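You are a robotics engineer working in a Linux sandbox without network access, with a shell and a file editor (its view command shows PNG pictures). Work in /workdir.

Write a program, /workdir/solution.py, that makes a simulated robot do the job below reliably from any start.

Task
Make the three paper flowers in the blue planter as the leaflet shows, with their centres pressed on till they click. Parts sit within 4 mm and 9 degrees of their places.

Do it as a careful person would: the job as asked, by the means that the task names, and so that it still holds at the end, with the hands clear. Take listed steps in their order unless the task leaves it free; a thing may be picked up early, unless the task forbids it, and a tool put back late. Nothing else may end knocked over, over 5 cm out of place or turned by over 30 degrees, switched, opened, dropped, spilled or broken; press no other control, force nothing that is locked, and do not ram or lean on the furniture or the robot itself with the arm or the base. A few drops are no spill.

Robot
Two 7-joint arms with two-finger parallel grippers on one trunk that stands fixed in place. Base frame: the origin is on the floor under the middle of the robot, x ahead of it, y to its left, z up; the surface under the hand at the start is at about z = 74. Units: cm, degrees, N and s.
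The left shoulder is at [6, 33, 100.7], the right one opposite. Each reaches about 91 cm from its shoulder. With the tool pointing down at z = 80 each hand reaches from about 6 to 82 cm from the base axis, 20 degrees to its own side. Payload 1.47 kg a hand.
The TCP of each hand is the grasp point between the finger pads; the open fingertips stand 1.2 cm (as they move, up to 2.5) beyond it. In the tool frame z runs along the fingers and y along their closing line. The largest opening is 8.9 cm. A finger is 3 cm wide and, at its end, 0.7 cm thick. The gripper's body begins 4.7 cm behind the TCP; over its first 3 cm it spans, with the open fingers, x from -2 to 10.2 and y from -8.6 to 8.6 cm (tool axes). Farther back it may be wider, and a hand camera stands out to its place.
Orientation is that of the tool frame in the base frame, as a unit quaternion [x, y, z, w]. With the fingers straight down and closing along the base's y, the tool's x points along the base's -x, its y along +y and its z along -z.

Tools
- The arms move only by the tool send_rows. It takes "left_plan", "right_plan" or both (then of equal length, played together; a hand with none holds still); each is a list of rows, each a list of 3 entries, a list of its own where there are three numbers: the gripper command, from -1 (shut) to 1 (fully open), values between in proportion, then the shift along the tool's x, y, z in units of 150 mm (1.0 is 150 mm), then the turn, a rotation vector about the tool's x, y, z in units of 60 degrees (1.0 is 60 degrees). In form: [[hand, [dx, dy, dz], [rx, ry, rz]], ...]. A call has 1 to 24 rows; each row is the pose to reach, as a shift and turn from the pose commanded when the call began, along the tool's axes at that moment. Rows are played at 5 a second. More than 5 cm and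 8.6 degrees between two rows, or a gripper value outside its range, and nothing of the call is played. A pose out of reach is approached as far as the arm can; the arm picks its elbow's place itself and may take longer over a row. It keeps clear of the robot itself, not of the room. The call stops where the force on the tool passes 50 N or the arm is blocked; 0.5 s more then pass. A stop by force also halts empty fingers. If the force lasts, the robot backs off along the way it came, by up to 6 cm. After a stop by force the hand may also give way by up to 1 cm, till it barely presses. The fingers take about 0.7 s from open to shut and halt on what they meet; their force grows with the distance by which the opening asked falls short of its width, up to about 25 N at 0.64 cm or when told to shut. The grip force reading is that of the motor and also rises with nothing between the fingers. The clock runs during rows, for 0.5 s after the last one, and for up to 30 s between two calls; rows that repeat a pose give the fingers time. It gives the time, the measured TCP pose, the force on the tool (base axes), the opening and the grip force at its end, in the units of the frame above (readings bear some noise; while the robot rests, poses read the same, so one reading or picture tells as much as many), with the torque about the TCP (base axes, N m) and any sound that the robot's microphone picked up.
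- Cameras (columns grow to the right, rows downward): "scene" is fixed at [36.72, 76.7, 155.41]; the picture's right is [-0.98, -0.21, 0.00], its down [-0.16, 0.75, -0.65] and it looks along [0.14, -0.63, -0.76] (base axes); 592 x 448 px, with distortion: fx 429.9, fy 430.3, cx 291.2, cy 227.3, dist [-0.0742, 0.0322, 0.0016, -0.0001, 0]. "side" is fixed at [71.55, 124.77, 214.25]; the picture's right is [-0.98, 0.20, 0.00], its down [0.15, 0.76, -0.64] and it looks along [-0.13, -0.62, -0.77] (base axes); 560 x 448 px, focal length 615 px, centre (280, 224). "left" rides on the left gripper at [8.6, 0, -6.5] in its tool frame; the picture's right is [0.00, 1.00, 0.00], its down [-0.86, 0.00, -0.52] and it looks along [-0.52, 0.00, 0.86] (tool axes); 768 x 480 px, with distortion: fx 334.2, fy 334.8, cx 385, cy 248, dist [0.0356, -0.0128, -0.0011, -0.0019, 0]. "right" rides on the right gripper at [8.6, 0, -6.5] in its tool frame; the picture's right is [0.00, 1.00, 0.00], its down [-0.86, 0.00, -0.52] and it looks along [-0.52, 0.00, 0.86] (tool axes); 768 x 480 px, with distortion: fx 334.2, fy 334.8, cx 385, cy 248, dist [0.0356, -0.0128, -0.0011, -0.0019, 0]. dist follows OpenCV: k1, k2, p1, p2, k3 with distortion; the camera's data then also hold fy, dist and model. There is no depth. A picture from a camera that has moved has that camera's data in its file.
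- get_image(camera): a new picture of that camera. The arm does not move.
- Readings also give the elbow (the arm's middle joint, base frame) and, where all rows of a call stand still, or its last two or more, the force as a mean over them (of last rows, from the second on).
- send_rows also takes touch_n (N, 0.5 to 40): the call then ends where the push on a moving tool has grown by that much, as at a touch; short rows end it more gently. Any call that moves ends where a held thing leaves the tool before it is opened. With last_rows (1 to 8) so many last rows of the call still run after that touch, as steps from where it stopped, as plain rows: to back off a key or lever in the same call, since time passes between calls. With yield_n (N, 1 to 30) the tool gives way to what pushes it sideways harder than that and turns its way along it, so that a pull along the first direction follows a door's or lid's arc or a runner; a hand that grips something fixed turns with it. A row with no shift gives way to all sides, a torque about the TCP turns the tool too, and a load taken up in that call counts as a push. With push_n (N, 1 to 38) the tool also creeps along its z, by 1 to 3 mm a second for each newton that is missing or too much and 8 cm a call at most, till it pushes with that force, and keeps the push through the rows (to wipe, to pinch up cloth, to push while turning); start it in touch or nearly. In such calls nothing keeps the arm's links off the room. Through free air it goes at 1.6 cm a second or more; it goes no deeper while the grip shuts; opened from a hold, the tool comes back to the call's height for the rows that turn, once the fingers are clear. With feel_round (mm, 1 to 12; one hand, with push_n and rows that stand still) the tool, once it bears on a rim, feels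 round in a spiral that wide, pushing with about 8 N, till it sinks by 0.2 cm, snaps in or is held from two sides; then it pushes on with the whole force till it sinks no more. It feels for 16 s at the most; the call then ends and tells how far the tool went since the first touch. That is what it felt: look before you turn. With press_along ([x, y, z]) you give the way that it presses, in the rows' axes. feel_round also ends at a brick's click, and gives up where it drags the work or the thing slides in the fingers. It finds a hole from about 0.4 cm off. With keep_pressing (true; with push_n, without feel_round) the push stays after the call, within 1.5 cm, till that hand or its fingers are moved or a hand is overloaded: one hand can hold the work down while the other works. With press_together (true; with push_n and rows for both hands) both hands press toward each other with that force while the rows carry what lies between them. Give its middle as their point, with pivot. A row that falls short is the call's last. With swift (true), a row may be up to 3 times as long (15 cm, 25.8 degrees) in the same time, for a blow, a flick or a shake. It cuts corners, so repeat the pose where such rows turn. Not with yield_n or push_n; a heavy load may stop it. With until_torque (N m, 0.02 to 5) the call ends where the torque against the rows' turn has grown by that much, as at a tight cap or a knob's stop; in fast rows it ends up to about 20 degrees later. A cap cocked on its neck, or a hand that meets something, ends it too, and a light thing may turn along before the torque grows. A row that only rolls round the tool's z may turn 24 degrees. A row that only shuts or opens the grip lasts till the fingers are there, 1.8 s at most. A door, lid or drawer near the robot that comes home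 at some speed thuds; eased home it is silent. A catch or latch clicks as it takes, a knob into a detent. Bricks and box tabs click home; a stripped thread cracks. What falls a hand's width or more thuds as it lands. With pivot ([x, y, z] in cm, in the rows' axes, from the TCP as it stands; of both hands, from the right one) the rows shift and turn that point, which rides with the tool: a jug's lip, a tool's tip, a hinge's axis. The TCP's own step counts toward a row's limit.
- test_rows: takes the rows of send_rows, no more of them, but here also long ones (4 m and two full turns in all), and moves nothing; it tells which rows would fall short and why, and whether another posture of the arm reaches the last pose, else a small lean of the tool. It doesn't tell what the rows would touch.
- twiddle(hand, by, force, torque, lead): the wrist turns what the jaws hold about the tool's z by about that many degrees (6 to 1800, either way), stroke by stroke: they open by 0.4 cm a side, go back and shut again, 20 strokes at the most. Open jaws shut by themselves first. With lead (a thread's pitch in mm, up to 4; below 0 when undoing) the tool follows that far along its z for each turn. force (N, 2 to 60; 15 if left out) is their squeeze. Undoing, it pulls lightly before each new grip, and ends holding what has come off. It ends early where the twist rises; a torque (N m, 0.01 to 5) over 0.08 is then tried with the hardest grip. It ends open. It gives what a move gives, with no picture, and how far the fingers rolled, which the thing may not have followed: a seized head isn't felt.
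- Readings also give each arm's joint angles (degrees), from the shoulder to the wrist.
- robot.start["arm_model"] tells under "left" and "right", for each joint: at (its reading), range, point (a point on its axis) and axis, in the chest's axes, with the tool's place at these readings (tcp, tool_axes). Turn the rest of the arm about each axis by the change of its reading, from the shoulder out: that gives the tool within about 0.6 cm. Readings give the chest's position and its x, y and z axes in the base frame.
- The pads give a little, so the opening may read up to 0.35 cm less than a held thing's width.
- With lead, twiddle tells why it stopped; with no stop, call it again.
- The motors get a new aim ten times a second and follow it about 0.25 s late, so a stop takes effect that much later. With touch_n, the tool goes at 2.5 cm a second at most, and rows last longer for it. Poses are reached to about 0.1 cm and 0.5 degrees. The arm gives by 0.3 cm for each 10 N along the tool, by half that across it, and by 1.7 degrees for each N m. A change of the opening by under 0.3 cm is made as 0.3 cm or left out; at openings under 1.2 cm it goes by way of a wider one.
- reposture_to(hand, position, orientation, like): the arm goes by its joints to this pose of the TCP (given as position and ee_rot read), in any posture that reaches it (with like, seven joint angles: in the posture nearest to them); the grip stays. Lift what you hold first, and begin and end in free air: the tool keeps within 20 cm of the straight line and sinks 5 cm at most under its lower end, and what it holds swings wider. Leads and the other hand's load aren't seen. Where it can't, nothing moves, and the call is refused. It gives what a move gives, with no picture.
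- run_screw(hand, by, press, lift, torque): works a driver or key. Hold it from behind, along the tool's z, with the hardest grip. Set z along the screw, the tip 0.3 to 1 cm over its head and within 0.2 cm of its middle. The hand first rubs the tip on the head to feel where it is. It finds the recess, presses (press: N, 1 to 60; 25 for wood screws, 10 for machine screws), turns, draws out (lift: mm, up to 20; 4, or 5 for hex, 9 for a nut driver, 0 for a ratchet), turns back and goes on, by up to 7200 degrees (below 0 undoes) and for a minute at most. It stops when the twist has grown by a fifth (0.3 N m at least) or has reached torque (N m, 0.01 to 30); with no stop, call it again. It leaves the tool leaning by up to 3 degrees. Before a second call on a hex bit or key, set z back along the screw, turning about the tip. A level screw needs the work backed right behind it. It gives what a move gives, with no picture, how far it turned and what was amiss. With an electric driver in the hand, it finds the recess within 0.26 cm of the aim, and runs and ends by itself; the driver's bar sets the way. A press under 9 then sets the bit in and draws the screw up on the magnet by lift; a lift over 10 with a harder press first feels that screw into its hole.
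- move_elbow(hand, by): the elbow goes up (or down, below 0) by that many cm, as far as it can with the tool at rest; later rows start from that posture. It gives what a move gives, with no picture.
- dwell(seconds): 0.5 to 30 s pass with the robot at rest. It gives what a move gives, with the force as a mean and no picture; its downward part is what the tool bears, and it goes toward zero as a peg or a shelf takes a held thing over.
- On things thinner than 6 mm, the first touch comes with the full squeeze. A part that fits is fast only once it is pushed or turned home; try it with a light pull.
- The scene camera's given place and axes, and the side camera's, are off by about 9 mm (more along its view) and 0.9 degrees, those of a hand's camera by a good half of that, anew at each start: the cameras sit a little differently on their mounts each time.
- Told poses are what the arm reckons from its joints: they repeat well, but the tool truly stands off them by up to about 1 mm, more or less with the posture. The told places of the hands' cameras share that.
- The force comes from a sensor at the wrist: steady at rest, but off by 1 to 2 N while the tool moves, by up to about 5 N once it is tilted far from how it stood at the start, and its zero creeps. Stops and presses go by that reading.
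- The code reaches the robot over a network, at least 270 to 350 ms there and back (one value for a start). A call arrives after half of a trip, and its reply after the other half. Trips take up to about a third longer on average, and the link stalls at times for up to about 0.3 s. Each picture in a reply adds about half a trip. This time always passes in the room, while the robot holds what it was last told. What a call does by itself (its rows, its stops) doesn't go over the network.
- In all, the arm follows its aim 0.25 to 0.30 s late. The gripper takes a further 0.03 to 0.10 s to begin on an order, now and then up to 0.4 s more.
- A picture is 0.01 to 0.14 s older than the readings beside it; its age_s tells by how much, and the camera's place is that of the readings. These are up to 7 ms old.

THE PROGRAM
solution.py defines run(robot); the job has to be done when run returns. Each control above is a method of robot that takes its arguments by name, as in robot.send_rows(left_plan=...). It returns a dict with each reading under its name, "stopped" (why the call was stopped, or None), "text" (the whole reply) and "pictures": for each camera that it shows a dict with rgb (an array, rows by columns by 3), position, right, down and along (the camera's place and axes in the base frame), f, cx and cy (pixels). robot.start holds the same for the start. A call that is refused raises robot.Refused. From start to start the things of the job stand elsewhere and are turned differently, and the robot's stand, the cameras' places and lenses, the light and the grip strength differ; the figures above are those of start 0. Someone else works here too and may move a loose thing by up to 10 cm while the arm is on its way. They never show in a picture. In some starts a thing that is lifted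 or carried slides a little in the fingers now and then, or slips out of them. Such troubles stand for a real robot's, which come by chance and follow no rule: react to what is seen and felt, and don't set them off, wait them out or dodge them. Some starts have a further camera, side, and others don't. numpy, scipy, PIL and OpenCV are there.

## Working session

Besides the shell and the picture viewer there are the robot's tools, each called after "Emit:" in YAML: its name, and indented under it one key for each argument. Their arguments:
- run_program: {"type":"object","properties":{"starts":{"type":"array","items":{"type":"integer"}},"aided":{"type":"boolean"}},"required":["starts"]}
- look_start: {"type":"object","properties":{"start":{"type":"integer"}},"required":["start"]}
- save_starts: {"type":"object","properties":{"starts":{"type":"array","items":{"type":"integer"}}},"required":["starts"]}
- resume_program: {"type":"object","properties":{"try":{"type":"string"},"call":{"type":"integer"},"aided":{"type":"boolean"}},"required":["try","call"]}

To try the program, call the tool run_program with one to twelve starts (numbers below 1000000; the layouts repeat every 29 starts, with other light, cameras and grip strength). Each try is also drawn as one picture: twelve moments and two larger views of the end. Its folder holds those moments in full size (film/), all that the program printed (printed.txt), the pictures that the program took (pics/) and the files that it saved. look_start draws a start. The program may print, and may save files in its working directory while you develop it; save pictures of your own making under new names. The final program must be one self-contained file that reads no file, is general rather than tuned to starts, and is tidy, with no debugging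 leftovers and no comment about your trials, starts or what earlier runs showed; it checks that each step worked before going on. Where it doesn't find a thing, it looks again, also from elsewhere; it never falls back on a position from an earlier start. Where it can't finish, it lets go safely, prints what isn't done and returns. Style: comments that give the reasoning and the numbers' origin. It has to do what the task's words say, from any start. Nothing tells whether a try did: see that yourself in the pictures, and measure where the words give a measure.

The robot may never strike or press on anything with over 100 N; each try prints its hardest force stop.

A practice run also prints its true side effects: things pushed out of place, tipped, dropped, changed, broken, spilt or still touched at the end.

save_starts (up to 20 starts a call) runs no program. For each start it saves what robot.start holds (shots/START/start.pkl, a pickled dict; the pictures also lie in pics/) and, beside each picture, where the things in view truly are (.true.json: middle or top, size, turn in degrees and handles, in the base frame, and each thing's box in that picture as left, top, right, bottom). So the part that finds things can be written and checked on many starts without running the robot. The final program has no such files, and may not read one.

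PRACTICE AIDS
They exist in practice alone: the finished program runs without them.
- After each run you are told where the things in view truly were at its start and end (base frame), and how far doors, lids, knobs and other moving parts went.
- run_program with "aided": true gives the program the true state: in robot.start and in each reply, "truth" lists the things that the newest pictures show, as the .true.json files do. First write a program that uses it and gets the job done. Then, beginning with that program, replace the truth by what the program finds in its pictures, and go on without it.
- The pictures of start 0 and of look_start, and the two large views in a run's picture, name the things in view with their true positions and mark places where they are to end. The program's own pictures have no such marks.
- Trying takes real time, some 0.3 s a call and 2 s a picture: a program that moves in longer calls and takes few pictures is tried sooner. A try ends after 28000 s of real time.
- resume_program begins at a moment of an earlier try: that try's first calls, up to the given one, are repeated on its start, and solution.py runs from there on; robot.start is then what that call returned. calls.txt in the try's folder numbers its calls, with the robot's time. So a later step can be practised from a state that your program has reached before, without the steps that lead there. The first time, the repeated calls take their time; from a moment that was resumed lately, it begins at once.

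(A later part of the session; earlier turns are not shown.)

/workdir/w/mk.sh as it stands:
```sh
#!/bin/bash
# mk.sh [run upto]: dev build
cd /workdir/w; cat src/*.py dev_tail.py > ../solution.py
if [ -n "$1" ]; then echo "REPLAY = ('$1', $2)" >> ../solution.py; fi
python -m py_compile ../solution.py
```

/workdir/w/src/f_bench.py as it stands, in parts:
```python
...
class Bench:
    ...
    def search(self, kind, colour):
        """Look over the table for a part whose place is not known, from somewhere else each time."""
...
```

```bash
cd /workdir/w; cat src/h_job.py; cat dev_tail.py
```

```text
# ---------------------------------------------------------------- the job

# How far a part in the fingers may be off: along the jaws, across them and along its axis, and about these.
FIRM = np.array([0.1, 0.08, 0.04, 0.2, 0.3, 3.0])
SLID = np.array([0.5, 0.3, 0.3, 1, 6, 16.0])
PLANTED = np.array([0.15, 0.15, 0.15, 2, 2, 6.0])   # a stem may lean in its hole by 2.6 degrees
# From this depth on a part is past the last rim that it can land on, and falls home if it is let go.
THREADED = {SHORT: 0.7, TALL: 0.7, LEAF: TIP + 0.7, LARGE: 0.7, SMALL: 0.7, CENTRE: 0.3}
TOUCH = 3.0
# Where to try when a part lands on a rim: a sunflower spiral, as a bore takes its stem from only 0.6 mm off.
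PECKS = [apply(spin(137.5 * i), (0.05 * np.sqrt(i), 0, 0)) for i in range(8)]


class Job(Planner):

    def check_hold(self, arm):
        """See that the load is still in the fingers, and measure how it sits there. One picture tells
        little of a tilt, so the part counts as sitting as it was grasped unless it has plainly slid."""
        self.check_grip(arm)
        thing, view = arm.load, self.look(arm)
        believed, jaws = view.tool @ arm.grasped, view.tool[:3, 1]
        across = np.cross(jaws, believed[:3, 2]) / norm(np.cross(jaws, believed[:3, 2]))
        axes = np.column_stack([across, np.cross(believed[:3, 2], across), believed[:3, 2]])
        joint = frame(apply(believed, waist(thing.kind)), axes)
        # A stem can slide a long way through the fingers, down to its tip.
        slides = range(6) if thing.kind in STEMS else () if thing.kind is CENTRE else (0,)
        guesses = [(0, FIRM)] + [(slid, SLID) for slid in slides]
        best = np.inf
        for slid, spread in guesses:
            thing.pose = believed @ frame(-UP * slid)
            if best > 0.05 and self.refine(thing, [view], spread, joint) and thing.misfit < best - 0.05:
                best, arm.hold = thing.misfit, inverse(view.tool) @ thing.pose
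                arm.grasped = arm.grasped if spread is FIRM else arm.hold
        thing.pose = arm.pose @ arm.hold
        if best == np.inf:
            raise Trouble(f"the {thing} is not seen in the fingers")

    def rise(self, arm, height, step=1.0):
        """Go straight up, as far as the arm reaches."""
        for part in (1, 0.75, 0.5, 0.25):
            joints = arm.solve(shifted(arm.pose, UP * height * part))
            if joints is not None and joints[3] > min(arm.joints[3] - 3, BENT):
                return arm.move(shifted(arm.pose, UP * height * part), step)

    def let_go(self, arm, height):
        thing, arm.load = arm.load, None
        arm.grip(opening_for(thing.kind))
        self.rise(arm, height)

    def take(self, thing, arm, yaw, pitch):
        """Go down on a part that has just been located, and shut the fingers on it."""
        kind, pose = thing.kind, grasp_pose(thing, yaw, pitch)
        over = self.headroom(thing, pose)
        self.travel(arm, shifted(pose, UP * over))
        before, view = thing.middle, self.look(arm)
        found = self.refine(thing, [view], np.array([0.3, 0.3, 0.02, 0.3, 0.3, 1.0]), frame(before))
        hidden = self.shown(thing, view) < 0.1   # by the fingers, as it is from over some grasps
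        if not (found or hidden) or norm(thing.middle - before) > 0.5:
            raise Trouble(f"the {thing} is no longer where it was")
        pose = grasp_pose(thing, yaw, pitch)
        arm.move(shifted(pose, UP * (over - 0.5)))
        if not arm.line(shifted(pose, UP * 1.3), 0.4, touch_n=TOUCH)["stopped"]:
            arm.line(pose, 0.1, touch_n=2.0)
        # The pads must overlap the hub by 1.5 mm at least.
        if arm.pose[2, 3] - pose[2, 3] < (1.0 if kind in STEMS else kind.height - PINCH[kind] - 0.15):
            arm.grip(0)
            if abs(arm.gap - 2 * kind.radius) < 0.3:
                arm.load = thing
                arm.hold = arm.grasped = squared(kind, inverse(arm.pose) @ thing.pose)
                return
            arm.grip(opening_for(kind))
        arm.move(shifted(pose, UP * over), 1.0)
        raise Trouble(f"the fingers did not get hold of the {thing}")

    def examine(self, arm, thing, axes):
        """Locate a loose part from near. If it is gone, see whether the same pictures show it elsewhere."""
        views = self.stereo(arm, thing, axes)
        found = self.locate(thing, views)
        if not thing.sunk and (not found or thing.misfit > 0.1 or thing.kind is CENTRE):   # it may lie another way up
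            found = self.make_out(thing, views)
        if not found:
            self.forget(thing)
            self.find_parts(views)
            raise Trouble(f"the {thing} is no longer where it was")

    def fetch(self, thing, along, grasp):
        """Look closely at a part and pick it up. Returns the grasp that was used."""
        try:
            for _ in range(3):
                before, planned = thing.pose, grasp
                grasp.arm.grip(opening_for(thing.kind))
                self.examine(grasp.arm, thing, leaning(grasp.yaw, 0))
                grasp = self.choose(thing, along, [grasp.arm] if norm(thing.pose - before) < 0.5 else None)
                if grasp is None:
                    raise Trouble(f"no way to take hold of the {thing}")
                if grasp.arm is planned.arm and abs(wrap(grasp.yaw - planned.yaw)) < 50:
                    break
            self.take(thing, grasp.arm, grasp.yaw, grasp.pitch)
        except Trouble:
            thing.failed.append(leaning(planned.yaw, planned.pitch))
            raise
        sunk, thing.sunk, thing.failed = thing.sunk, 0.0, []
        self.rise(grasp.arm, sunk + 3.0, 0.6)
        self.check_hold(grasp.arm)
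        return grasp

    def lay_down(self, arm):
        """Put the load on the table by touch, as it may hang lower than it is thought to."""
        thing, pose = arm.load, self.clearing(arm)
        self.travel(arm, shifted(pose, 5 * UP))
        if not arm.line(shifted(pose, 1.2 * UP), 0.3, touch_n=TOUCH)["stopped"]:
            arm.line(shifted(pose, -0.3 * UP), 0.1, touch_n=2.0)
        self.let_go(arm, 7)
        self.examine(arm, thing, pose[:3, :3])

    def pivot(self, along):
        """The point about which a stem leans in its hole."""
        return self.hole(along) - UP * HOLE_DEPTH / 2

    def measure(self, thing, views, heights=()):
        """Fit a mounted part on its seat, at these heights over it and where it was last known, and in other turns if
        need be. A fit counts only if a part on a stem can be so: nearly level, over the hole, and not below its seat."""
        kind, before, seat, fits = thing.kind, thing.pose, self.seat(thing.kind, thing.flower), []
        heights = [0] + [height for height in (*heights, self.errors(thing)[0]) if height > 0.5]
        for turn in range(0, 360 // kind.folds, 15) if kind.folds else [0]:
            for height in heights:
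                thing.pose = frame(seat[:3, 3] + UP * height) @ spin(heading(before[:, 0]) + turn)
                if self.refine(thing, views, PLANTED, frame(self.pivot(thing.flower))):
                    over, beside, _ = self.errors(thing)
                    fits += [(thing.misfit, thing.pose)] * bool(thing.tilt < 15 and over > -0.6 and beside < 0.9)
            if any(found[0] < MISFIT / 3 for found in fits):
                break
        thing.misfit, thing.pose = min(fits, key=lambda found: found[0], default=(1.0, before))
        return bool(fits)

    def verify(self, arm, thing, axes):
        """Measure a mounted part, looking again from elsewhere if the first pictures do not show it."""
        return any(self.measure(thing, views) for views in itertools.islice(self.sightings(arm, thing, axes), 3))

    def inspect(self, arm, thing, axes):
        """Measure the top part of a flower. If it is not there, either it or the planter has gone elsewhere."""
        if not self.verify(arm, thing, axes):
            if not self.follow_planter(arm):
                self.forget(thing)
            raise Trouble(f"the {thing} is not where it should be")

    def find_way_in(self, arm, along, axes):
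        """Measure a flower as it stands. Returns the point where the next part enters, and the stem's direction."""
        flower, hole = self.flower(along), self.hole(along)
        if not flower:
            for views in itertools.islice(self.sightings(arm, Thing(HOLE, "dark", frame(hole)), axes), 2):
                found = [point for view in views if (point := find_hole(view, hole)) is not None]
                if found:
                    return np.mean(found, axis=0), UP
            self.follow_planter(arm)
            raise Trouble("the hole is not where it was")
        top = flower[0] if flower[-1].kind is LEAF else flower[-1]   # the leaves sit too low to tell the lean
        if top is flower[-1] or not self.verify(arm, top, axes):
            self.inspect(arm, flower[-1], axes)
        axis = top.pose[:3, 2] if top.kind in STEMS else top.middle - self.pivot(along)
        axis = axis / norm(axis)
        height = self.seat(flower[0].kind, along)[2, 3] + flower[0].kind.height
        return top.middle + axis * (height - top.middle[2]), axis

    def slide(self, arm, start, axis, depth):
        """Lower the load along the stem's axis, gently where it may land. Returns how far below start it got."""
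        def gone():
            return (start[:3, 3] - arm.load.pose[:3, 3]) @ axis

        # It may land as it enters, on the shoulder below the tip, and on its seat.
        stages = [(0.5, 0.1, TOUCH), (depth - 0.7, 0.3, TOUCH), (depth + 0.3, 0.1, TOUCH)]
        if arm.load.kind is LEAF:   # a firmer push takes it over the shoulder's very edge
            stages[1:1] = [(TIP - 0.5, 0.3, TOUCH), (TIP + 0.8, 0.1, 2 * TOUCH)]
        arm.move(shifted(start, -axis * gone()) @ inverse(arm.hold), 0.3)
        for end, step, force in stages:
            if end > gone() + 0.05 and arm.line(shifted(start, -axis * end) @ inverse(arm.hold), step, touch_n=force)["stopped"]:
                break
        self.check_grip(arm)
        return gone()

    def insert(self, arm, start, axis, depth):
        """Feel the load down to its seat. Where it lands short, lift it a little and try beside."""
        arm.clicked = arm.load.clicked
        for offset in PECKS:
            if self.slide(arm, shifted(start, offset), axis, depth) > THREADED[arm.load.kind]:
                return True
            arm.move(shifted(arm.pose, 0.4 * axis), 0.2)
        arm.move(shifted(start, 2.5 * axis) @ inverse(arm.hold), 0.6)
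        return False

    def release(self, arm, along):
        """Leave the load on its flower."""
        thing = arm.load
        thing.flower, thing.clicked, thing.sunk = along, arm.clicked, HOLE_DEPTH * (thing.kind in STEMS)
        self.let_go(arm, self.headroom(thing, arm.pose))

    def mount(self, arm, along, known):
        """Bring the load over its flower, slide it on, and let go. False if it cannot be done in this hold.
        known is the way in, if this arm has measured it already."""
        thing, depth = arm.load, self.way_in(arm.load.kind, along)
        for way in (known, None, None, None):
            berths = list(self.berths(arm, thing, arm.hold, along))
            if not berths:
                return False
            seat = min(berths, key=lambda berth: berth[0])[1]
            entry, axis = way or self.find_way_in(arm, along, (seat @ inverse(arm.hold))[:3, :3])
            start = frame(entry, tipped(axis) @ seat[:3, :3])
            self.travel(arm, shifted(start, hover(thing.kind) * axis) @ inverse(arm.hold))
            self.check_hold(arm)
            arm.move(shifted(start, 0.8 * axis) @ inverse(arm.hold), 0.5)
            self.check_hold(arm)
            if self.insert(arm, start, axis, depth):
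                self.release(arm, along)
                return True
        return False

    def errors(self, thing):
        """How far a mounted part is over its seat, beside it, and turned from its place."""
        seat = self.seat(thing.kind, thing.flower)
        turn = wrap(heading(thing.pose[:, 0]) - heading(seat[:, 0]), 360 / thing.kind.folds) if thing.kind.folds else 0
        return thing.pose[2, 3] - seat[2, 3], norm(thing.pose[:2, 3] - seat[:2, 3]), turn

    def seated(self, thing, margin=1.0):
        """Whether a part is down to within the task's 4 mm, and turned right to within this share of its 9 degrees."""
        height, _, turn = self.errors(thing)
        return height < 0.4 and abs(turn) < 9 * margin

    def fell_home(self, kind, colour, along):
        """Whether a lost part is on its flower after all, having slipped out over it."""
        seat = self.seat(kind, along)
        thing = Thing(kind, colour, seat)
        thing.flower, thing.sunk = along, HOLE_DEPTH * (kind in STEMS)
        arm = self.nearest(seat[:3, 3])
        views = self.stereo(arm, thing, leaning(self.far_side(arm, seat[:3, 3]), 0))
        shoulder = [self.way_in(kind, along) - TIP] * (kind is LEAF)   # a leaf pair may rest on the top of the shaft
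        self.measure(thing, views, shoulder)
        self.things += [thing] * bool(thing.misfit < MISFIT / 2)
        return thing in self.things

    def nearest(self, point):
        return min(self.arms, key=lambda arm: norm(arm.shoulder - point) + 8 * (norm(arm.pose - self.home(arm)) < 1))

    def add(self, kind, colour, along):
        """Make one attempt at adding a part to a flower."""
        if self.missing(kind, colour) and self.fell_home(kind, colour, along):
            return
        self.search(kind, colour)
        loose = [thing for thing in self.things if (thing.kind, thing.colour, thing.flower) == (kind, colour, None)]
        if not loose:   # it may have been taken for another of its colour, so all these are sought afresh
            self.things = [thing for thing in self.things if thing.colour != colour or thing.flower is not None]
            raise Trouble(f"no {colour} {kind.name} is in sight")
        thing = min(loose, key=lambda thing: len(thing.failed) * 15 + thing.middle[0])
        # The flower is measured first, while nothing in the fingers hides it.
        planned = self.choose(thing, along)
        if planned is None:
            return self.make_room(thing)
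        ways = {} if planned.berth is None else {planned.arm: self.find_way_in(planned.arm, along, planned.berth)}
        grasp = self.fetch(thing, along, planned)
        if grasp.berth is not None and self.mount(grasp.arm, along, ways.get(grasp.arm)):
            self.inspect(grasp.arm, thing, grasp.arm.pose[:3, :3])

    def regrasp(self, thing, turn=0):
        """Take hold of the top part of a flower so that it can be turned by so much and lifted off. Returns the arm."""
        kind, along = thing.kind, thing.flower
        cloud = {arm: self.cloud(arm, self.flower(along)) for arm in self.arms}
        for _, arm, yaw, pitch in self.grasps(thing):
            poses = [shifted(grasp_pose(thing, yaw + turn, pitch), UP * rise) for rise in (0, self.way_in(kind, along) + 2)]
< truncated lines 268-353 >
...raw the part into
        the open under a light push of the fingertips, whose rubber grips better than the table does."""
        arm = self.nearest(thing.middle)
        self.examine(arm, thing, leaning(self.far_side(arm, thing.middle), 0))
        if next(self.grasps(thing), None):
            return
        if other := self.obstacle(thing):
            return self.move_aside(other)
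        arm, (clear, over, start, end) = self.dragging(thing)
        arm.grip(0)
        self.travel(arm, clear)
        self.look(arm)
        if not arm.line(over, 0.3, touch_n=TOUCH)["stopped"] \
                and arm.line(shifted(start, -0.6 * UP), 0.1, touch_n=2.0)["stopped"]:
            arm.move(shifted(arm.pose, -0.08 * UP))   # some 3 N more, by the arm's give
            arm.line(shifted(arm.pose, (end - start)[:3, 3]), 0.3, touch_n=10)
            thing.pose = shifted(thing.pose, (arm.pose - start)[:3, 3] * [1, 1, 0])
        arm.move(shifted(arm.pose, 0.7 * UP), 0.3)
        arm.move(clear, 0.5)
        self.examine(arm, thing, leaning(self.far_side(arm, thing.middle), 0))

    def tasks(self):
        """What is left to do, in the leaflet's order, as (action, its arguments, the tries allowed). Parts are
        set right while they are on top, and to well within the tolerance, as later steps may shift them a little."""
        if not self.surveyed:
            yield from ((self.survey, (shift,), 1) for shift in (0, 3, -3, 6))
            return
        for thing in self.things if len(self.flower(HOLES[-1])) == 0 else ():
            if thing.kind.bore and self.cramped(thing):
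                yield self.move_aside, (thing,), 4
        for along in HOLES:
            flower = self.flower(along)
            if self.slips and len(flower) > 1 and not any(self.missing(*part) for part in KIT):
                yield self.review, (along, self.slips), 1   # what fell may have struck a flower
            if not all(self.seated(part, 0.85) for part in flower[1:-1]) and not flower[-1].clicked:
                yield self.strip, (flower[-1],), 3
        for number, step in enumerate(STEPS):
            for along, (kind, colour) in zip(HOLES, step):
                flower = self.flower(along)
                if len(flower) == number:
                    yield self.add, (kind, colour, along), 12
                elif len(flower) == number + 1 and not self.seated(flower[-1], 0.6):
                    yield self.adjust, (flower[-1],), 5
        for along in HOLES:
            flower = self.flower(along)
            if len(flower) == len(STEPS) and (not flower[-1].clicked or self.errors(flower[-1])[1] > 0.22):
                yield self.press, (along,), 4
        for along in HOLES:
            if len(self.flower(along)) == len(STEPS):
                yield self.review, (along, "finished"), 1

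    def make_flowers(self):
        tries = collections.Counter()
        for _ in range(120):   # some twenty tasks, and room for repeats
            task = next((task for task in self.tasks() if tries[task] < task[2]), None)
            if task is None:
                return
            tries[task] += 1
            try:
                self.unload()
                task[0](*task[1])
                self.unload()
            except Trouble as trouble:
                print(f"Trying again: {trouble}.")

    def shortfalls(self):
        """What is not as it should be, by the newest measurement of each part. A stem's lean shows in the parts on it."""
        for along, name in zip(HOLES, ("first end", "other end", "middle")):
            flower = self.flower(along)
            for kind, colour in [step[HOLES.index(along)] for step in STEPS[len(flower):]]:
                yield f"the {name} flower lacks its {colour} {kind.name}"
            for thing in flower:
                if not self.seated(thing) or thing.kind not in STEMS and self.errors(thing)[1] > 0.4:
                    yield f"the {thing} of the {name} flower is out of place"
                elif thing.kind is CENTRE and not thing.clicked:
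                    yield f"the centre of the {name} flower has not clicked"

    def stand_back(self):
        """Put down whatever is held, on the spot if there is no way elsewhere, and take both hands away."""
        def lower(arm):
            if arm.load:
                arm.line(shifted(arm.pose, UP * (TABLE - arm.load.cloud[:, 2].min())), 0.3, touch_n=TOUCH)
                self.let_go(arm, 7)

        for action in [self.unload] + [functools.partial(step, arm) for step in (lower, self.park) for arm in self.arms]:
            try:
                action()
            except Trouble as trouble:
                print(f"Cannot stand back fully: {trouble}.")


def run(robot):
    job = Job(robot)
    try:
        job.make_flowers()
    finally:
        job.stand_back()
    shortfalls = list(job.shortfalls())
    print("Not done: " + "; ".join(shortfalls) + "." if shortfalls else "Done: the three flowers are made.")


# ---- dev only
import pickle, time, traceback, os, glob
np.set_printoptions(precision=2, suppress=True, linewidth=170)
REPLAY = None
JOINTS = lambda kw: next((np.round(r[kw.get('hand', 'left') + '_joint angles']) for n, k, r in ROBOT.log[::-1] if n != 'get_image'), '')
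Arm.force = property(lambda s: np.array(s.readings[s.name + '_force'], float))
class Done(BaseException): pass
class Rec:
    """records replies"""
    def __init__(s, robot, n=0, start=None):
        s._r = robot; s.log = []; s.n = s.n0 = n; s.start = start or robot.start; s.snaps = []; s.rooms = []
        s.Refused = robot.Refused if robot else type('Refused', (Exception,), {})
    def __getattr__(s, name):
        def g(**kw):
            if s._r is None: raise Done()
            s.n += 1
            try: r = getattr(s._r, name)(**kw)
            except s.Refused as e:
                s.n -= 1; print('   [%d] REFUSED' % s.n, name, str(e)[:200], np.round(kw.get('like', 0)), JOINTS(kw)); raise
            q = dict(r)
            if r.get('pictures'): q['pictures'] = {c: {k: v for k, v in p.items() if k != 'rgb'} for c, p in r['pictures'].items()}
            s.log.append((name, kw, q))
            odd = [l for l in r['text'].split('\n') if l and not l.startswith(('left_', 'right_', 'chest', 'clock', 'truth', 'stopped'))]
            if odd and name != 'get_image' and any('leant' in l or 'heard' in l or 'short' in l for l in odd): print('   [%d]' % s.n, name, [l[:130] for l in odd][:3])
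            if r.get('stopped') and 'as much as was asked' not in r['stopped']: print('   [%d] STOP' % s.n, name, r['stopped'][:150])
            return r
        return g
    def save(s):
        pickle.dump(dict(start=s.start, log=s.log, n0=s.n0, snaps=s.snaps, rooms=s.rooms, base=REPLAY), open('rec.pkl', 'wb'))
KINDS = {k.name: k for k in (PLANTER, SOCKET, HOLE, SHORT, TALL, LEAF, LARGE, SMALL, CENTRE)}
def _td(t): return copy.deepcopy(dict(vars(t), kind=t.kind.name))
def _dt(d):
    t = Thing(KINDS[d['kind']], d['colour'], d['pose']); vars(t).update(copy.deepcopy(d), kind=t.kind, pose=rigid(d['pose'])); return t
def snap(b, what, thing=None, views=(), **more):
    ix = lambda t: next((i for i, u in enumerate(b.things) if u is t), None)
    if not ROBOT.rooms or ROBOT.rooms[-1] is not b.room: ROBOT.rooms.append(b.room)
    ROBOT.snaps.append(dict(what=what, n=ROBOT.n, things=[_td(t) for t in b.things], planter=_td(b.planter), room=len(ROBOT.rooms) - 1, slips=b.slips,
        readings={k: v for k, v in b.arms[0].readings.items() if k not in ('pictures', 'arm_model')},
        arms=[copy.deepcopy(dict({k: v for k, v in vars(a).items() if k not in ('robot', 'readings', 'view', 'load')}, load=ix(a.load))) for a in b.arms],
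        thing=None if thing is None else ix(thing) if ix(thing) is not None else _td(thing),
        views=[(getattr(v, 'n', 0), v.arm.name, v.gap, ix(v.load), v.hold) for v in views], more=copy.deepcopy(more)))
def restore(R, S, robot):
    b = Job(robot); b.things = [_dt(d) for d in S['things']]; b.room = R['rooms'][S['room']]; b.slips = S.get('slips', 0); b.surveyed = True
    b.planter = b.things[0] if b.things else _dt(S['planter']); b.arms[0].readings.update(S['readings'])
    for a, d in zip(b.arms, S['arms']):
        lim = a.limits; vars(a).update(d); a.limits = lim; a.hold = a.hold if a.hold is None else rigid(a.hold); a.grasped = a.hold if a.grasped is None else a.grasped; a.load = None if d['load'] is None else b.things[d['load']]
    A = {a.name: a for a in b.arms}; views = []
    for n, name, gap, load, hold in S['views']:
        v = View(rgb(R['log'][n - R['n0'] - 1][2]['pictures'][name]) if n else R['start']['pictures'][name], A[name]); v.n = n
        v.gap, v.load, v.hold = gap, None if load is None else b.things[load], hold; views.append(v)
    t = S['thing']
    return b, None if t is None else b.things[t] if isinstance(t, int) else _dt(t), views
_vinit = View.__init__
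def _vi(self, *a):
    _vinit(self, *a); self.n = ROBOT.n
View.__init__ = _vi
def before(cls, name, pre):
    f = getattr(cls, name)
    def g(self, *a, **k):
        pre(self, *a, **k); return f(self, *a, **k)
    setattr(cls, name, g)
before(Bench, 'refine', lambda b, t, views, spread, joint=None: snap(b, 'refine', t, views, spread=spread, joint=joint))
before(Bench, 'find_parts', lambda b, views: snap(b, 'find_parts', None, views))
before(Bench, 'map_room', lambda b, views: snap(b, 'map_room', None, views))
before(Bench, 'calibrate', lambda b, arm, views: snap(b, 'calibrate', None, views, arm=arm.name))
before(Job, 'add', lambda b, *a: snap(b, 'add'))
before(Job, 'press', lambda b, *a: snap(b, 'add'))
before(Job, 'fetch', lambda b, t, along, g: snap(b, 'fetch', t, along=along))
before(Job, 'mount', lambda b, arm, along, k: snap(b, 'mount', arm.load, along=along))
def load_rec(d):
    d = glob.glob(f'/workdir/runs/{d}')[0]; R = pickle.load(open(d + '/rec.pkl', 'rb'))
    files = [f for f in sorted(glob.glob(d + '/pics/*.png'), key=lambda f: int(os.path.basename(f).split('_')[0])) if not os.path.basename(f).startswith('000_')]
    k = len(files) - sum(len(r.get('pictures') or {}) for _, _, r in R['log'])
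    for name, kw, r in R['log']:
        if isinstance(r, dict) and r.get('pictures'):
            for c, p in r['pictures'].items():
                if 'file' not in p: p['file'] = files[k]; assert c in files[k]; k += 1
    return R
def rgb(p):
    if 'rgb' not in p: p['rgb'] = cv2.imread(p['file'])[:, :, ::-1].copy()
    return p
TN = {'planter': 'flower planter', 'large ring': 'large petal ring', 'small ring': 'small petal ring', 'centre': 'flower centre'}
def cmp(t, T):
    c = [u for u in T or [] if u['name'] == TN.get(t.kind.name, t.kind.name)]
    s = f"{str(t):17} {t.pose[:3,3].round(2)} y{heading(t.pose[:,0]):.0f} t{t.tilt:.0f} mf {getattr(t,'misfit',0):.2f}"
    if not c: return s
    m = apply(t.pose, UP * c[0]['size'][2] / 2); u = min(c, key=lambda u: norm(m - u['centre']))
    dy = wrap(heading(t.pose[:, 0]) - u['yaw'], 360 / t.kind.folds) if t.kind.folds else 0
    return s + f" | err {m-u['centre']} yaw {dy:.0f} tilt {u['tilt']}"
def trace(cls, name, after):
    f = getattr(cls, name)
    def g(self, *a, **k):
        r = f(self, *a, **k)
        s = after(self, r, *a, **k)
        if s: print('[%d] %s: %s' % (ROBOT.n, name, s))
        return r
    setattr(cls, name, g)
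TR = lambda b: b.arms[0].readings.get('truth')
SURVEYED = [False]
def _survey(b, r, *a):
    SURVEYED[0] = True
    return '\n' + '\n'.join('     ' + cmp(t, TR(b)) for t in b.things if t.kind is not SOCKET) + f'\n room {len(b.room)} clock {b.arms[0].readings["clock"]}'
trace(Bench, 'survey', _survey)
trace(Bench, 'calibrate', lambda b, r, arm, views: f'{arm.name} {r} n {len(views)} mount {arm.mount[:3,3]} {turn_of(arm.mount)} off {arm.offset[2]:.2f} along {(inverse(CAMERA_IN_TOOL) @ arm.camera_in_tool)[2,3]:.2f} errz {arm.error[2,3]:.2f} {cmp(b.planter, TR(b))}')
trace(Bench, 'refine', lambda b, r, t, views, *a: SURVEYED[0] and f'{len(views)}v {"" if r else "FAILED "}{cmp(t, TR(b))}')
trace(Planner, 'dragging', lambda b, r, t: f'{r[0].name} {r[1][2][:3,3]} {r[1][2][:3,2]} {(r[1][3]-r[1][2])[:3,3]}')
trace(Planner, 'obstacle', lambda b, r, t: str(r))
trace(Planner, 'choose', lambda b, r, t, *a: r and f'{t} {t.middle[:2].round(0)} cost {r[0]:.1f} {r[1].name} {r[2:4]} {r.berth is not None}')
trace(Job, 'take', lambda b, r, t, arm, yaw, pitch: f'gap {arm.gap} above plan {arm.pose[2,3]-grasp_pose(t,yaw,pitch)[2,3]:.2f} F {arm.force}')
trace(Job, 'check_hold', lambda b, r, arm, *a: f'waist {apply(arm.hold, waist(arm.load.kind))} lean {lean(arm.hold):.1f} roll {np.degrees(arm.hold[1,2]):.1f} gap {arm.gap}')
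trace(Job, 'find_way_in', lambda b, r, arm, along, *a: f'entry {r[0]} less hole {(r[0]-b.hole(along))[:2]} axis {r[1]}')
trace(Job, 'slide', lambda b, r, arm, start, axis, depth: f'gone {r:.2f}/{depth:.2f} F {arm.force}')
trace(Job, 'inspect', lambda b, r, arm, t, *a: f'{t} errors {np.array(b.errors(t))} clock {arm.readings["clock"]} cpu {time.process_time():.0f}\n')
trace(Job, 'review', lambda b, r, along, o: str([np.round(b.errors(t), 1).tolist() for t in b.flower(along)]))
trace(Job, 'press', lambda b, r, along: f'clicked {b.flower(along)[-1].clicked}')
trace(Job, 'lay_down', lambda b, r, arm: 'done')
trace(Job, 'fell_home', lambda b, r, *a: str(r))
trace(Bench, 'follow_planter', lambda b, r, *a: f'{r} {cmp(b.planter, TR(b))}')
trace(Bench, 'make_out', lambda b, r, t, views: SURVEYED[0] and f'{r} {cmp(t, TR(b))}')
before(Job, 'adjust', lambda b, t: (snap(b, 'add'), print('Adjusting', t, np.array(b.errors(t)))))
before(Bench, 'make_out', lambda b, t, views: snap(b, 'make_out', t, views))
before(Job, 'move_aside', lambda b, t: (snap(b, 'add'), print('Aside', t, t.middle)))
before(Job, 'strip', lambda b, t: (snap(b, 'add'), print('Adjusting by stripping', t)))
COUNT = collections.Counter()
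def _add(b, kind, colour, along):
    COUNT[kind, along] += 1
    if COUNT[kind, along] > 7: raise Done()
before(Job, 'add', _add)
_run = run
def run(robot):
    global ROBOT, Job
    ROBOT = Rec(robot)
    if REPLAY:
        R = load_rec(REPLAY[0]); S = [S for S in R['snaps'] if S['n'] == REPLAY[1] and S['what'] in ('add', 'mount', 'fetch')][0]
        ROBOT = Rec(robot, S['n'], R['start']); job = restore(R, S, ROBOT)[0]; job.arms[0].readings.update(robot.start)
        SURVEYED[0] = True; Job = lambda robot: job
    import sys, io; out = sys.stdout; sys.stdout = io.StringIO()
    try: _run(ROBOT)
    except Done: print('cut short')
    except Exception: traceback.print_exc(file=__import__('sys').stdout)
    print('calls', ROBOT.n, 'cpu %.0f' % time.process_time())
    ROBOT.save(); text = sys.stdout.getvalue(); sys.stdout = out; open('log.txt', 'w').write(text)
    print('\n'.join(l[:75] for l in text.split('\n') if l.startswith(('Trying', 'Aside', 'Adjust', 'Cannot', 'The ', 'Giving', 'Not done', 'Done', 'cut', 'calls', 'Traceback')))[-400:])
```

```bash
cd /workdir/w; sed -n 262,358p src/h_job.py; ./mk.sh
```

```text
    def regrasp(self, thing, turn=0):
        """Take hold of the top part of a flower so that it can be turned by so much and lifted off. Returns the arm."""
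        kind, along = thing.kind, thing.flower
        cloud = {arm: self.cloud(arm, self.flower(along)) for arm in self.arms}
        for _, arm, yaw, pitch in self.grasps(thing):
            poses = [shifted(grasp_pose(thing, yaw + turn, pitch), UP * rise) for rise in (0, self.way_in(kind, along) + 2)]
            if self.strain(arm, poses, opening_for(kind), cloud[arm], self.mates(thing)) < np.inf:
                arm.grip(opening_for(kind))
                self.inspect(arm, thing, leaning(yaw, 0))
                self.take(thing, arm, yaw, pitch)
                return arm
        raise Trouble(f"no way to take hold of the {thing} on its flower")

    def adjust(self, thing):
        """Lift the top part of a flower a little, turn it towards its place and lower it."""
        along, depth = thing.flower, self.way_in(thing.kind, thing.flower)
        arm = self.regrasp(thing, np.clip(-self.errors(thing)[2], -30, 30))
        axis, (height, _, turn) = thing.pose[:3, 2], self.errors(thing)
        start = shifted(thing.pose, axis * (depth - height)) @ spin(np.clip(-turn, -30, 30))
        thing.flower = None
        arm.move(shifted(arm.pose, 0.25 * axis), 0.1)
        if self.insert(arm, start, axis, depth):
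            self.release(arm, along)
            self.inspect(arm, thing, arm.pose[:3, :3])

    def strip(self, thing):
        """Lift the top part off a flower, to get at one under it that has been knocked out of place."""
        depth = self.way_in(thing.kind, thing.flower)
        arm = self.regrasp(thing)
        thing.flower = None
        arm.move(shifted(arm.pose, thing.pose[:3, 2] * (depth + 2)), 0.2)
        self.check_hold(arm)

    def press(self, along):
        """Push a centre straight down with the shut fingertips, harder step by step, till it clicks.
        A stem has play in its hole, so the fingertips also draw the flower upright and keep it so."""
        centre = self.flower(along)[-1]
        options = []
        for arm, yaw in itertools.product(self.arms, range(0, 360, 15)):
            pose = frame(centre.middle + UP * (CENTRE.height / 2 + fingertip(0)), leaning(yaw, 0))
            cost = self.strain(arm, [pose, shifted(pose, 4 * UP)], 0, self.cloud(arm, self.flower(along)))
            options.append((cost + norm(centre.middle - arm.shoulder) / 30 + (arm is not self.nearest(centre.middle)), arm, yaw))
        cost, arm, yaw = min(options, key=lambda option: option[0])
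        if cost == np.inf:
            raise Trouble("no room to press the centre")
        arm.grip(0)
        self.find_way_in(arm, along, leaning(yaw, 0))
        pose = frame(apply(centre.pose, UP * CENTRE.height) + UP * fingertip(0), leaning(yaw, 0))
        self.travel(arm, shifted(pose, 3 * UP))
        self.look(arm)
        arm.move(shifted(pose, 0.8 * UP))
        arm.clicked = centre.clicked
        if arm.line(shifted(pose, -0.6 * UP), 0.1, touch_n=2.0)["stopped"]:
            upright, given = (self.hole(along) - arm.pose[:3, 3]) * [1, 1, 0], np.zeros(3)
            arm.send([shifted(arm.pose, upright * part) for part in (0, 0, 0.25, 0.5, 0.75, 1, 1)], push_n=4)
            for force in (8, 13, 18, 23, 28, 33, 38, 38):
                if arm.clicked:
                    break
                # The arm gives sideways under the push. Each step takes that back, and the last call undoes it.
                back = (self.hole(along) - arm.pose[:3, 3]) * [1.3, 1.3, 0]
                given += back
                arm.send([shifted(arm.pose, back)] * 8, push_n=force)
            arm.send([shifted(arm.pose, -given * min(row / 4, 1)) for row in range(1, 9)], push_n=1)
        centre.clicked = arm.clicked
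        arm.move(shifted(arm.pose, 4 * UP), 0.5)
        self.inspect(arm, centre, pose[:3, :3])

    def review(self, along, occasion):
        """Measure all that shows of a flower once more. The occasion only tells one review from another."""
        _, leaves, *upper = self.flower(along)
        arm = self.nearest(leaves.middle)
        axes = leaning(self.far_side(arm, leaves.middle), 0)
        if upper:
            views = self.stereo(arm, upper[-1], axes)
            seen = [self.measure(part, views) for part in upper]
            if not seen[-1]:
                self.inspect(arm, upper[-1], axes)
        self.measure(leaves, self.stereo(arm, leaves, axes))

    def unload(self):
        for arm in self.arms:
            if arm.load and not self.dropped(arm):
                self.lay_down(arm)

    def move_aside(self, thing):
        grasp = self.choose(thing, None)
        if grasp is None:
            return self.make_room(thing)
        self.fetch(thing, None, grasp)

    def make_room(self, thing):
        """No hand can get at a part. Take away the neighbour that is in the way, or else draw the part into
        the open under a light push of the fingertips, whose rubber grips better than the table does."""
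        arm = self.nearest(thing.middle)
        self.examine(arm, thing, leaning(self.far_side(arm, thing.middle), 0))
        if next(self.grasps(thing), None):
            return
```

Emit:
run_program:
  starts: [81,88]
  aided: true

```text
start 81: the program ran to its end; ended at 1345 s after 694 calls; force stops 0; side effects: none; picture: runs/063_start81/film.png
truly, at the start (base frame, cm): flower planter middle [59.2, 14.4, 76.3], turned -97.0 degrees; short stem middle [54.9, 33.5, 81.6], turned 90.0 degrees; leaf pair middle [38.6, -21.6, 74.7], turned 101.0 degrees; large petal ring middle [46.0, 35.7, 74.7], turned 50.0 degrees; small petal ring middle [67.1, -17.4, 75.5], turned -100.0 degrees; tall stem middle [76.1, 33.5, 83.6], turned 90.0 degrees; leaf pair middle [76.3, -34.7, 74.7], turned -126.0 degrees; large petal ring middle [74.6, 40.9, 75.5], turned -6.0 degrees; small petal ring middle [45.4, -16.6, 74.6], turned 62.0 degrees; short stem middle [65.5, 33.5, 81.6], turned 90.0 degrees; leaf pair middle [62.8, -36.2, 74.7], turned 128.0 degrees; large petal ring middle [59.8, 46.6, 75.5], turned 113.0 degrees; small petal ring middle [77.8, -14.7, 75.5], turned 90.0 degrees; flower centre middle [52.1, 9.7, 74.8], turned -170.0 degrees; flower centre middle [51.2, -7.7, 75.6], turned 145.0 degrees; flower centre middle [71.5, 20.7, 74.8], turned 57.0 degrees
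truly, at the end (base frame, cm): flower planter middle [59.2, 14.4, 76.3], turned -97.0 degrees; short stem middle [58.1, 5.7, 82.0], turned 13.0 degrees; leaf pair middle [58.1, 5.7, 81.2], turned 120.0 degrees; large petal ring middle [58.1, 5.7, 86.4], turned -7.0 degrees; small petal ring middle [58.1, 5.7, 87.5], turned -157.0 degrees; tall stem middle [59.1, 14.4, 84.0], turned 71.0 degrees; leaf pair middle [59.1, 14.4, 81.2], turned -61.0 degrees; large petal ring middle [59.1, 14.4, 90.4], turned -7.0 degrees; small petal ring middle [59.1, 14.4, 91.5], turned 23.0 degrees; short stem middle [60.2, 23.1, 82.0], turned 73.0 degrees; leaf pair middle [60.2, 23.1, 81.2], turned 119.0 degrees; large petal ring middle [60.2, 23.0, 86.4], turned 83.0 degrees; small petal ring middle [60.2, 23.1, 87.5], turned 142.0 degrees; flower centre middle [60.2, 23.1, 88.9], turned 107.0 degrees; flower centre middle [58.1, 5.7, 88.9], turned 123.0 degrees; flower centre middle [59.1, 14.4, 92.9], turned 116.0 degrees
Done: the three flowers are made.
calls 692 cpu 112

start 88: the program ran to its end; ended at 1708 s after 835 calls; force stops 0; side effects: none; picture: runs/063_start88/film.png
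truly, at the start (base frame, cm): flower planter middle [52.8, 9.5, 76.3], turned -82.0 degrees; short stem middle [49.9, 28.5, 81.6], turned 90.0 degrees; leaf pair middle [44.8, -37.8, 74.7], turned 164.0 degrees; large petal ring middle [43.7, 40.8, 75.0], turned 156.0 degrees; small petal ring middle [60.5, -20.5, 75.4], turned 90.0 degrees; tall stem middle [71.1, 28.5, 83.6], turned 90.0 degrees; leaf pair middle [60.8, -30.0, 75.5], turned 11.0 degrees; large petal ring middle [70.1, 35.2, 75.5], turned 13.0 degrees; small petal ring middle [38.3, -13.8, 74.6], turned -166.0 degrees; short stem middle [60.5, 28.5, 81.6], turned 90.0 degrees; leaf pair middle [73.6, -28.8, 75.5], turned -77.0 degrees; large petal ring middle [58.1, 41.5, 75.6], turned -178.0 degrees; small petal ring middle [70.5, -20.5, 75.4], turned 90.0 degrees; flower centre middle [49.2, -9.0, 75.6], turned 80.0 degrees; flower centre middle [61.8, 1.3, 74.8], turned -10.0 degrees; flower centre middle [68.0, -8.6, 75.6], turned 96.0 degrees
truly, at the end (base frame, cm): flower planter middle [52.8, 9.5, 76.3], turned -82.0 degrees; short stem middle [51.7, 18.2, 82.0], turned 88.0 degrees; leaf pair middle [51.6, 18.2, 81.2], turned 131.0 degrees; large petal ring middle [51.6, 18.2, 86.4], turned -173.0 degrees; small petal ring middle [51.7, 18.2, 87.5], turned 36.0 degrees; tall stem middle [52.8, 9.5, 84.0], turned 28.0 degrees; leaf pair middle [54.0, 0.8, 81.2], turned -47.0 degrees; large petal ring middle [52.9, 9.5, 90.4], turned 53.0 degrees; small petal ring middle [52.9, 9.5, 91.5], turned -83.0 degrees; short stem middle [54.0, 0.8, 82.0], turned 70.0 degrees; leaf pair middle [52.8, 9.5, 81.2], turned -44.0 degrees; large petal ring middle [54.0, 0.8, 86.4], turned 98.0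 degrees; small petal ring middle [54.0, 0.8, 87.5], turned -142.0 degrees; flower centre middle [51.7, 18.2, 88.9], turned 2.0 degrees; flower centre middle [54.0, 0.8, 88.9], turned -39.0 degrees; flower centre middle [52.8, 9.5, 92.9], turned 107.0 degrees
Trying again: the left arm was stopped: stopped (left hand): the held thing
The pink large ring slipped from the fingers.
Adjusting green leaf pair [-0.08  0.02 27.02]
Adjusting green leaf pair [-0.05  0.08 31.99]
Done: the three flowers are made.
calls 833 cpu 160
```

```bash
cd /workdir/w; python score.py 063; grep -n "calibrate\|Trying\|slipped\|Adjust\|STOP" ../runs/063_start88/log.txt | cut -c1-220; grep -n "calibrate" ../runs/063_start81/log.txt | cut -c1-220; cat lg.sh tr.sh
```

```text
063_start81 DONE  leaf 0.10/2 large 0.15/0 small 0.10/1 flower 0.10 | calls 692 F 3 retry 0 slip 0 leant 0 adj 0 pecks 15 lay 0
063_start88 DONE  leaf 0.03/3 large 0.10/1 small 0.13/2 flower 0.13 | calls 833 F 3 retry 1 slip 1 leant 0 adj 2 pecks 17 lay 1
1:[44] calibrate: left True n 14 mount [-0.34  0.42  0.51] [-0.66 -0.37 -0.07] off 0.00 along 0.00 errz -0.06 pale blue planter [52.79  9.48 74.  ] y-83 t0 mf 1.00 | err [-0.01 -0.02  0.05] yaw -1 tilt 0
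2:[63] calibrate: right True n 14 mount [-0.16 -0.53 -1.59] [ 0.41  0.13 -0.1 ] off -0.17 along 0.21 errz -0.08 pale blue planter [52.85  9.41 74.  ] y-83 t0 mf 1.00 | err [ 0.05 -0.09  0.05] yaw -1 tilt 0
149:   [330] STOP reposture_to stopped (left hand): the held thing left the tool; the commanded pose is now the measured one
150:Trying again: the left arm was stopped: stopped (left hand): the held thing left the tool; the commanded pose is now the measured one.
151:The pink large ring slipped from the fingers.
169:Adjusting green leaf pair [-0.08  0.02 27.02]
179:Adjusting green leaf pair [-0.05  0.08 31.99]
1:[41] calibrate: left True n 14 mount [-0.02 -0.08  0.94] [-0.43 -0.36  0.21] off 0.04 along 0.00 errz 0.06 pale blue planter [59.19 14.46 74.  ] y83 t0 mf 1.00 | err [-0.01  0.06  0.05] yaw 0 tilt 0
2:[59] calibrate: right True n 14 mount [-0.16  0.25 -1.77] [-0.1  -0.69  0.07] off -0.24 along 0.45 errz -0.08 pale blue planter [59.23 14.4  74.  ] y83 t0 mf 1.00 | err [0.03 0.   0.05] yaw 0 tilt 0
#!/bin/bash
# lg.sh RUN FROM TO : log lines between call numbers
awk -v a=$2 -v b=$3 'match($0,/^ *\[([0-9]+)\]/){n=substr($0,index($0,"[")+1)+0} n>=a && n<=b && NF' /workdir/runs/$1*/log.txt | sed 's/green //; s/refine: //; s/  */ /g' | cut -c1-${4:-150}
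#!/bin/bash
# tr.sh RUN [before] [after] [max]: context of each trouble
grep -v '^$' /workdir/runs/$1*/log.txt | grep -v "allow a turn" | sed 's/green //; s/refine: //; s/  */ /g; s/ pair//; s/ ring//' | grep -B${2:-5} -A${3:-1} -m${4:-9} "^Trying\|^Adjust\|^The \|^Traceback" | cut -c1-135
```

```bash
cd /workdir/w; ./lg.sh 062_start95 225 420 170
```

```text
[227] 2v leaf pair [58.49 5.14 80.25] y126 t3 mf 0.05 | err [-0.1 -0.03 -0.25] yaw -1 tilt 0
[227] inspect: leaf pair errors [-0.2 0.03 -1.46] clock 463.0 cpu 64
[227] choose: leaf pair [ 67. -48.] cost 6.4 right (210, -38) True
[239] 2v short stem [ 59.11 -12.41 75.25] y-9 t0 mf 0.00 | err [-0.09 -0.1 0.05] yaw 0 tilt 0
[239] inspect: short stem errors [0.05 0.04 0. ] clock 489.8 cpu 68
[239] find_way_in: entry [ 59.11 -12.39 88.8 ] less hole [-0.02 0.06] axis [-0. 0. 1.]
[244] 2v leaf pair [ 67.46 -48.46 73.96] y39 t1 mf 0.00 | err [-0.15 -0.14 -0.04] yaw 0 tilt 0
[244] choose: leaf pair [ 67. -48.] cost 5.8 right (210, -38) True
[246] 1v leaf pair [ 67.47 -48.44 73.97] y39 t1 mf 0.00 | err [-0.13 -0.12 -0.03] yaw 0 tilt 0
[250] take: gap 1.73 above plan 0.07 F [ 0.8 -0.1 0.3]
[252] 1v leaf pair [ 67.46 -48.51 77.01] y39 t0 mf 0.00 | err [-0.14 -0.1 0.01] yaw -1 tilt 0
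[252] check_hold: waist [-1.12 0.06 2.2 ] lean -38.3 roll 0.1 gap 1.73
[256] 1v leaf pair [ 59.02 -12.42 91.15] y130 t0 mf 0.01 | err [-0.08 -0.12 -0.05] yaw -1 tilt 0
[256] check_hold: waist [-1.14 0. 2.23] lean -38.1 roll 0.1 gap 1.73
[258] 1v leaf pair [ 59.13 -12.46 89.61] y128 t1 mf 0.00 | err [-0.07 -0.15 0.01] yaw -1 tilt 0
[258] check_hold: waist [-1.15 0.02 2.2 ] lean -38.2 roll 0.1 gap 1.73
[262] slide: gone 3.19/8.35 F [ 1.1 -0.4 2.1]
[265] slide: gone 3.22/8.35 F [1.4 0. 1.9]
[270] slide: gone 8.36/8.35 F [0.8 0.2 1.3]
[278] 2v leaf pair [ 59.2 -12.43 80.39] y136 t0 mf 0.00 | err [-0.1 -0.13 -0.11] yaw -0 tilt 0
[278] inspect: leaf pair errors [-0.06 0.07 8.49] clock 560.3 cpu 73
Adjusting leaf pair [-0.06 0.07 8.49]
[284] 2v leaf pair [ 59.12 -12.44 80.44] y136 t1 mf 0.00 | err [-0.18 -0.13 -0.06] yaw -0 tilt 0
[284] inspect: leaf pair errors [-0.01 0.02 8.38] clock 572.8 cpu 74
[286] 1v leaf pair [ 59.18 -12.44 80.45] y136 t1 mf 0.00 | err [-0.12 -0.13 -0.05] yaw -0 tilt 0
[290] take: gap 1.76 above plan -0.01 F [0.3 0.4 0.3]
[293] slide: gone 8.36/8.35 F [0.2 0.6 1.1]
[301] 2v leaf pair [ 59.18 -12.48 80.34] y137 t1 mf 0.00 | err [-0.11 -0.07 -0.16] yaw 1 tilt 0
[301] inspect: leaf pair errors [-0.11 0.06 9.53] clock 606.4 cpu 75
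Adjusting leaf pair [-0.11 0.06 9.53]
[306] 2v leaf pair [ 59.17 -12.47 80.35] y136 t0 mf 0.03 | err [-0.13 -0.07 -0.15] yaw 0 tilt 0
[306] inspect: leaf pair errors [-0.1 0.05 8.92] clock 614.0 cpu 76
[310] 1v leaf pair [ 59.19 -12.49 80.37] y136 t0 mf 0.00 | err [-0.11 -0.08 -0.13] yaw 0 tilt 0
[314] take: gap 1.76 above plan 0.04 F [ 0.4 0.6 -0.1]
[317] slide: gone 8.48/8.35 F [-0.5 0.3 1.5]
[325] 2v leaf pair [ 59.14 -12.43 80.28] y135 t2 mf 0.01 | err [-0.14 -0.03 -0.22] yaw 0 tilt 0
[325] inspect: leaf pair errors [-0.17 0.02 8.06] clock 647.6 cpu 78
Adjusting leaf pair [-0.17 0.02 8.06]
[333] 2v leaf pair [ 59.12 -12.4 80.28] y134 t2 mf 0.10 | err [-0.17 -0.02 -0.22] yaw -1 tilt 0
[333] inspect: leaf pair errors [-0.17 0.05 7.21] clock 664.0 cpu 80
[335] 1v leaf pair [ 59.2 -12.46 80.3 ] y134 t1 mf 0.00 | err [-0.1 -0.08 -0.2 ] yaw -1 tilt 0
[339] take: gap 1.89 above plan 0.02 F [1.1 0. 0.2]
[342] slide: gone 8.51/8.35 F [0.9 0.3 1.5]
[354] 2v leaf pair [ 59.21 -12.37 80.39] y127 t1 mf 0.00 | err [-0.09 -0.06 -0.11] yaw 0 tilt 0
[354] inspect: leaf pair errors [-0.06 0.11 0.04] clock 703.0 cpu 81
[354] choose: leaf pair [ 72. -37.] cost 5.7 right (210, -38) True
[358] 2v tall stem [58.77 -3.66 75.28] y-29 t0 mf 0.00 | err [-0.15 -0.08 0.08] yaw 0 tilt 0
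[358] inspect: tall stem errors [0.08 0.02 0. ] clock 718.4 cpu 86
[358] find_way_in: entry [58.72 -3.69 92.8 ] less hole [-0.08 -0.04] axis [-0. -0. 1.]
[366] 2v leaf pair [ 71.67 -37.5 74.72] y174 t0 mf 0.00 | err [-0.13 -0.09 -0.08] yaw -0 tilt 0
[366] choose: leaf pair [ 72. -37.] cost 5.3 right (210, -38) True
[368] 1v leaf pair [ 71.67 -37.51 74.72] y174 t1 mf 0.00 | err [-0.13 -0.1 -0.08] yaw -0 tilt 0
[372] take: gap 1.89 above plan 0.02 F [ 0.6 -0.2 -0.4]
[374] 1v leaf pair [ 71.67 -37.5 77.73] y173 t0 mf 0.00 | err [-0.13 -0.1 -0.07] yaw -1 tilt 0
[374] check_hold: waist [-1.02 0.03 2.12] lean -38.2 roll 0.0 gap 1.89
[377] 1v leaf pair [58.75 -3.73 95.37] y131 t0 mf 0.00 | err [-0.15 -0.13 -0.03] yaw -0 tilt 0
[377] check_hold: waist [-1.06 0.04 2.11] lean -38.2 roll -0.0 gap 1.82
[379] 1v leaf pair [58.65 -3.66 93.54] y127 t0 mf 0.00 | err [-0.15 -0.07 -0.06] yaw -1 tilt 0
[379] check_hold: waist [-1.07 0.04 2.11] lean -38.1 roll -0.0 gap 1.82
[383] slide: gone 3.27/12.35 F [0.4 0.2 1.5]
[386] slide: gone 3.30/12.35 F [0.3 0.6 1.3]
[389] slide: gone 3.30/12.35 F [0.3 0.2 1.5]
[392] slide: gone 3.31/12.35 F [0.4 0.2 1.5]
[395] slide: gone 3.33/12.35 F [0.1 0.2 1.5]
[398] slide: gone 3.31/12.35 F [0.2 0.1 1. ]
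[401] slide: gone 3.33/12.35 F [0.1 0.1 1.6]
[404] slide: gone 3.35/12.35 F [0.1 0.3 1.1]
[414] 2v tall stem [58.78 -3.65 75.26] y-28 t0 mf 0.00 | err [-0.11 -0.11 0.06] yaw 0 tilt 0
[414] inspect: tall stem errors [0.06 0.02 0. ] clock 822.8 cpu 93
[414] find_way_in: entry [58.8 -3.58 92.8 ] less hole [0. 0.07] axis [0. 0. 1.]
[416] 1v leaf pair [58.81 -3.6 95.31] y139 t0 mf 0.00 | err [-0.19 -0.1 -0.09] yaw 1 tilt 1
[416] check_hold: waist [-1.01 0.01 2.13] lean -38.4 roll -0.1 gap 1.63
[418] 1v leaf pair [58.78 -3.57 93.57] y127 t0 mf 0.00 | err [-0.12 -0.07 -0.13] yaw 0 tilt 1
[418] check_hold: waist [-1. 0.01 2.13] lean -38.2 roll 0.0 gap 1.63
```

```bash
cd /workdir/w; cat > adj.py <<'E'
import glob,re
for f in sorted(glob.glob('/workdir/runs/0[5-6]*/log.txt')):
    L=open(f).read().split('\n')
    for i,l in enumerate(L):
        if l.startswith('Adjusting') and 'stripping' not in l:
            gap=None; out=None
            for m in L[i+1:i+30]:
                if m.startswith('Adjusting') or m.startswith('Trying'): out=m[:60]; break
                if 'take: gap' in m: gap=m.split('gap')[1].split()[0]
                if gap and 'inspect:' in m: out=re.search(r'errors (\[.*\])',m).group(1); break
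            print(f.split('/')[3], re.sub(' +',' ',l[10:]), 'gap',gap,'->',re.sub(' +',' ',out or ''))
E
python adj.py
```

```text
057_start17 pink large ring [ 0.02 0.13 -9.27] gap 1.6 -> [0.04 0.06 0.62]
060_start78 green leaf pair [-0.02 0.06 6.68] gap 1.77 -> [0.02 0.15 0.54]
060_start82 green leaf pair [-0.05 0.07 -8.36] gap 1.88 -> [0. 0.03 0.18]
060_start83 green leaf pair [ -0.11 0.06 -11.05] gap 1.87 -> [-0.06 0.04 0.34]
062_start87 green leaf pair [-0.03 0.19 -9.11] gap 1.89 -> [-0.02 0.09 -0.45]
062_start88 white small ring [ 0.12 0. 13.4 ] gap None -> Trying again: the fingers did not get hold of the white smal
062_start88 white small ring [ 0.14 0.02 13.38] gap None -> Trying again: the fingers did not get hold of the white smal
062_start88 white small ring [ 0.15 0.02 12.06] gap None -> Trying again: the fingers did not get hold of the white smal
062_start88 white small ring [ 0.15 0.04 13.1 ] gap None -> Trying again: the fingers did not get hold of the white smal
062_start88 white small ring [0.15 0.03 9.95] gap None -> Trying again: the fingers did not get hold of the white smal
062_start91 white small ring [0.11 0.03 9.92] gap 1.61 -> [ 0.09 0.04 -0.36]
062_start93 green leaf pair [-0.02 0.05 -7.24] gap 1.83 -> [ 0. 0.02 -0.96]
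062_start95 green leaf pair [-0.06 0.07 8.49] gap 1.76 -> [-0.11 0.06 9.53]
062_start95 green leaf pair [-0.11 0.06 9.53] gap 1.76 -> [-0.17 0.02 8.06]
062_start95 green leaf pair [-0.17 0.02 8.06] gap 1.89 -> [-0.06 0.11 0.04]
063_start88 green leaf pair [-0.08 0.02 27.02] gap 1.76 -> [-0.04 0.06 -0.71]
063_start88 green leaf pair [-0.05 0.08 31.99] gap 1.84 -> [0.07 0.09 3.31]
```

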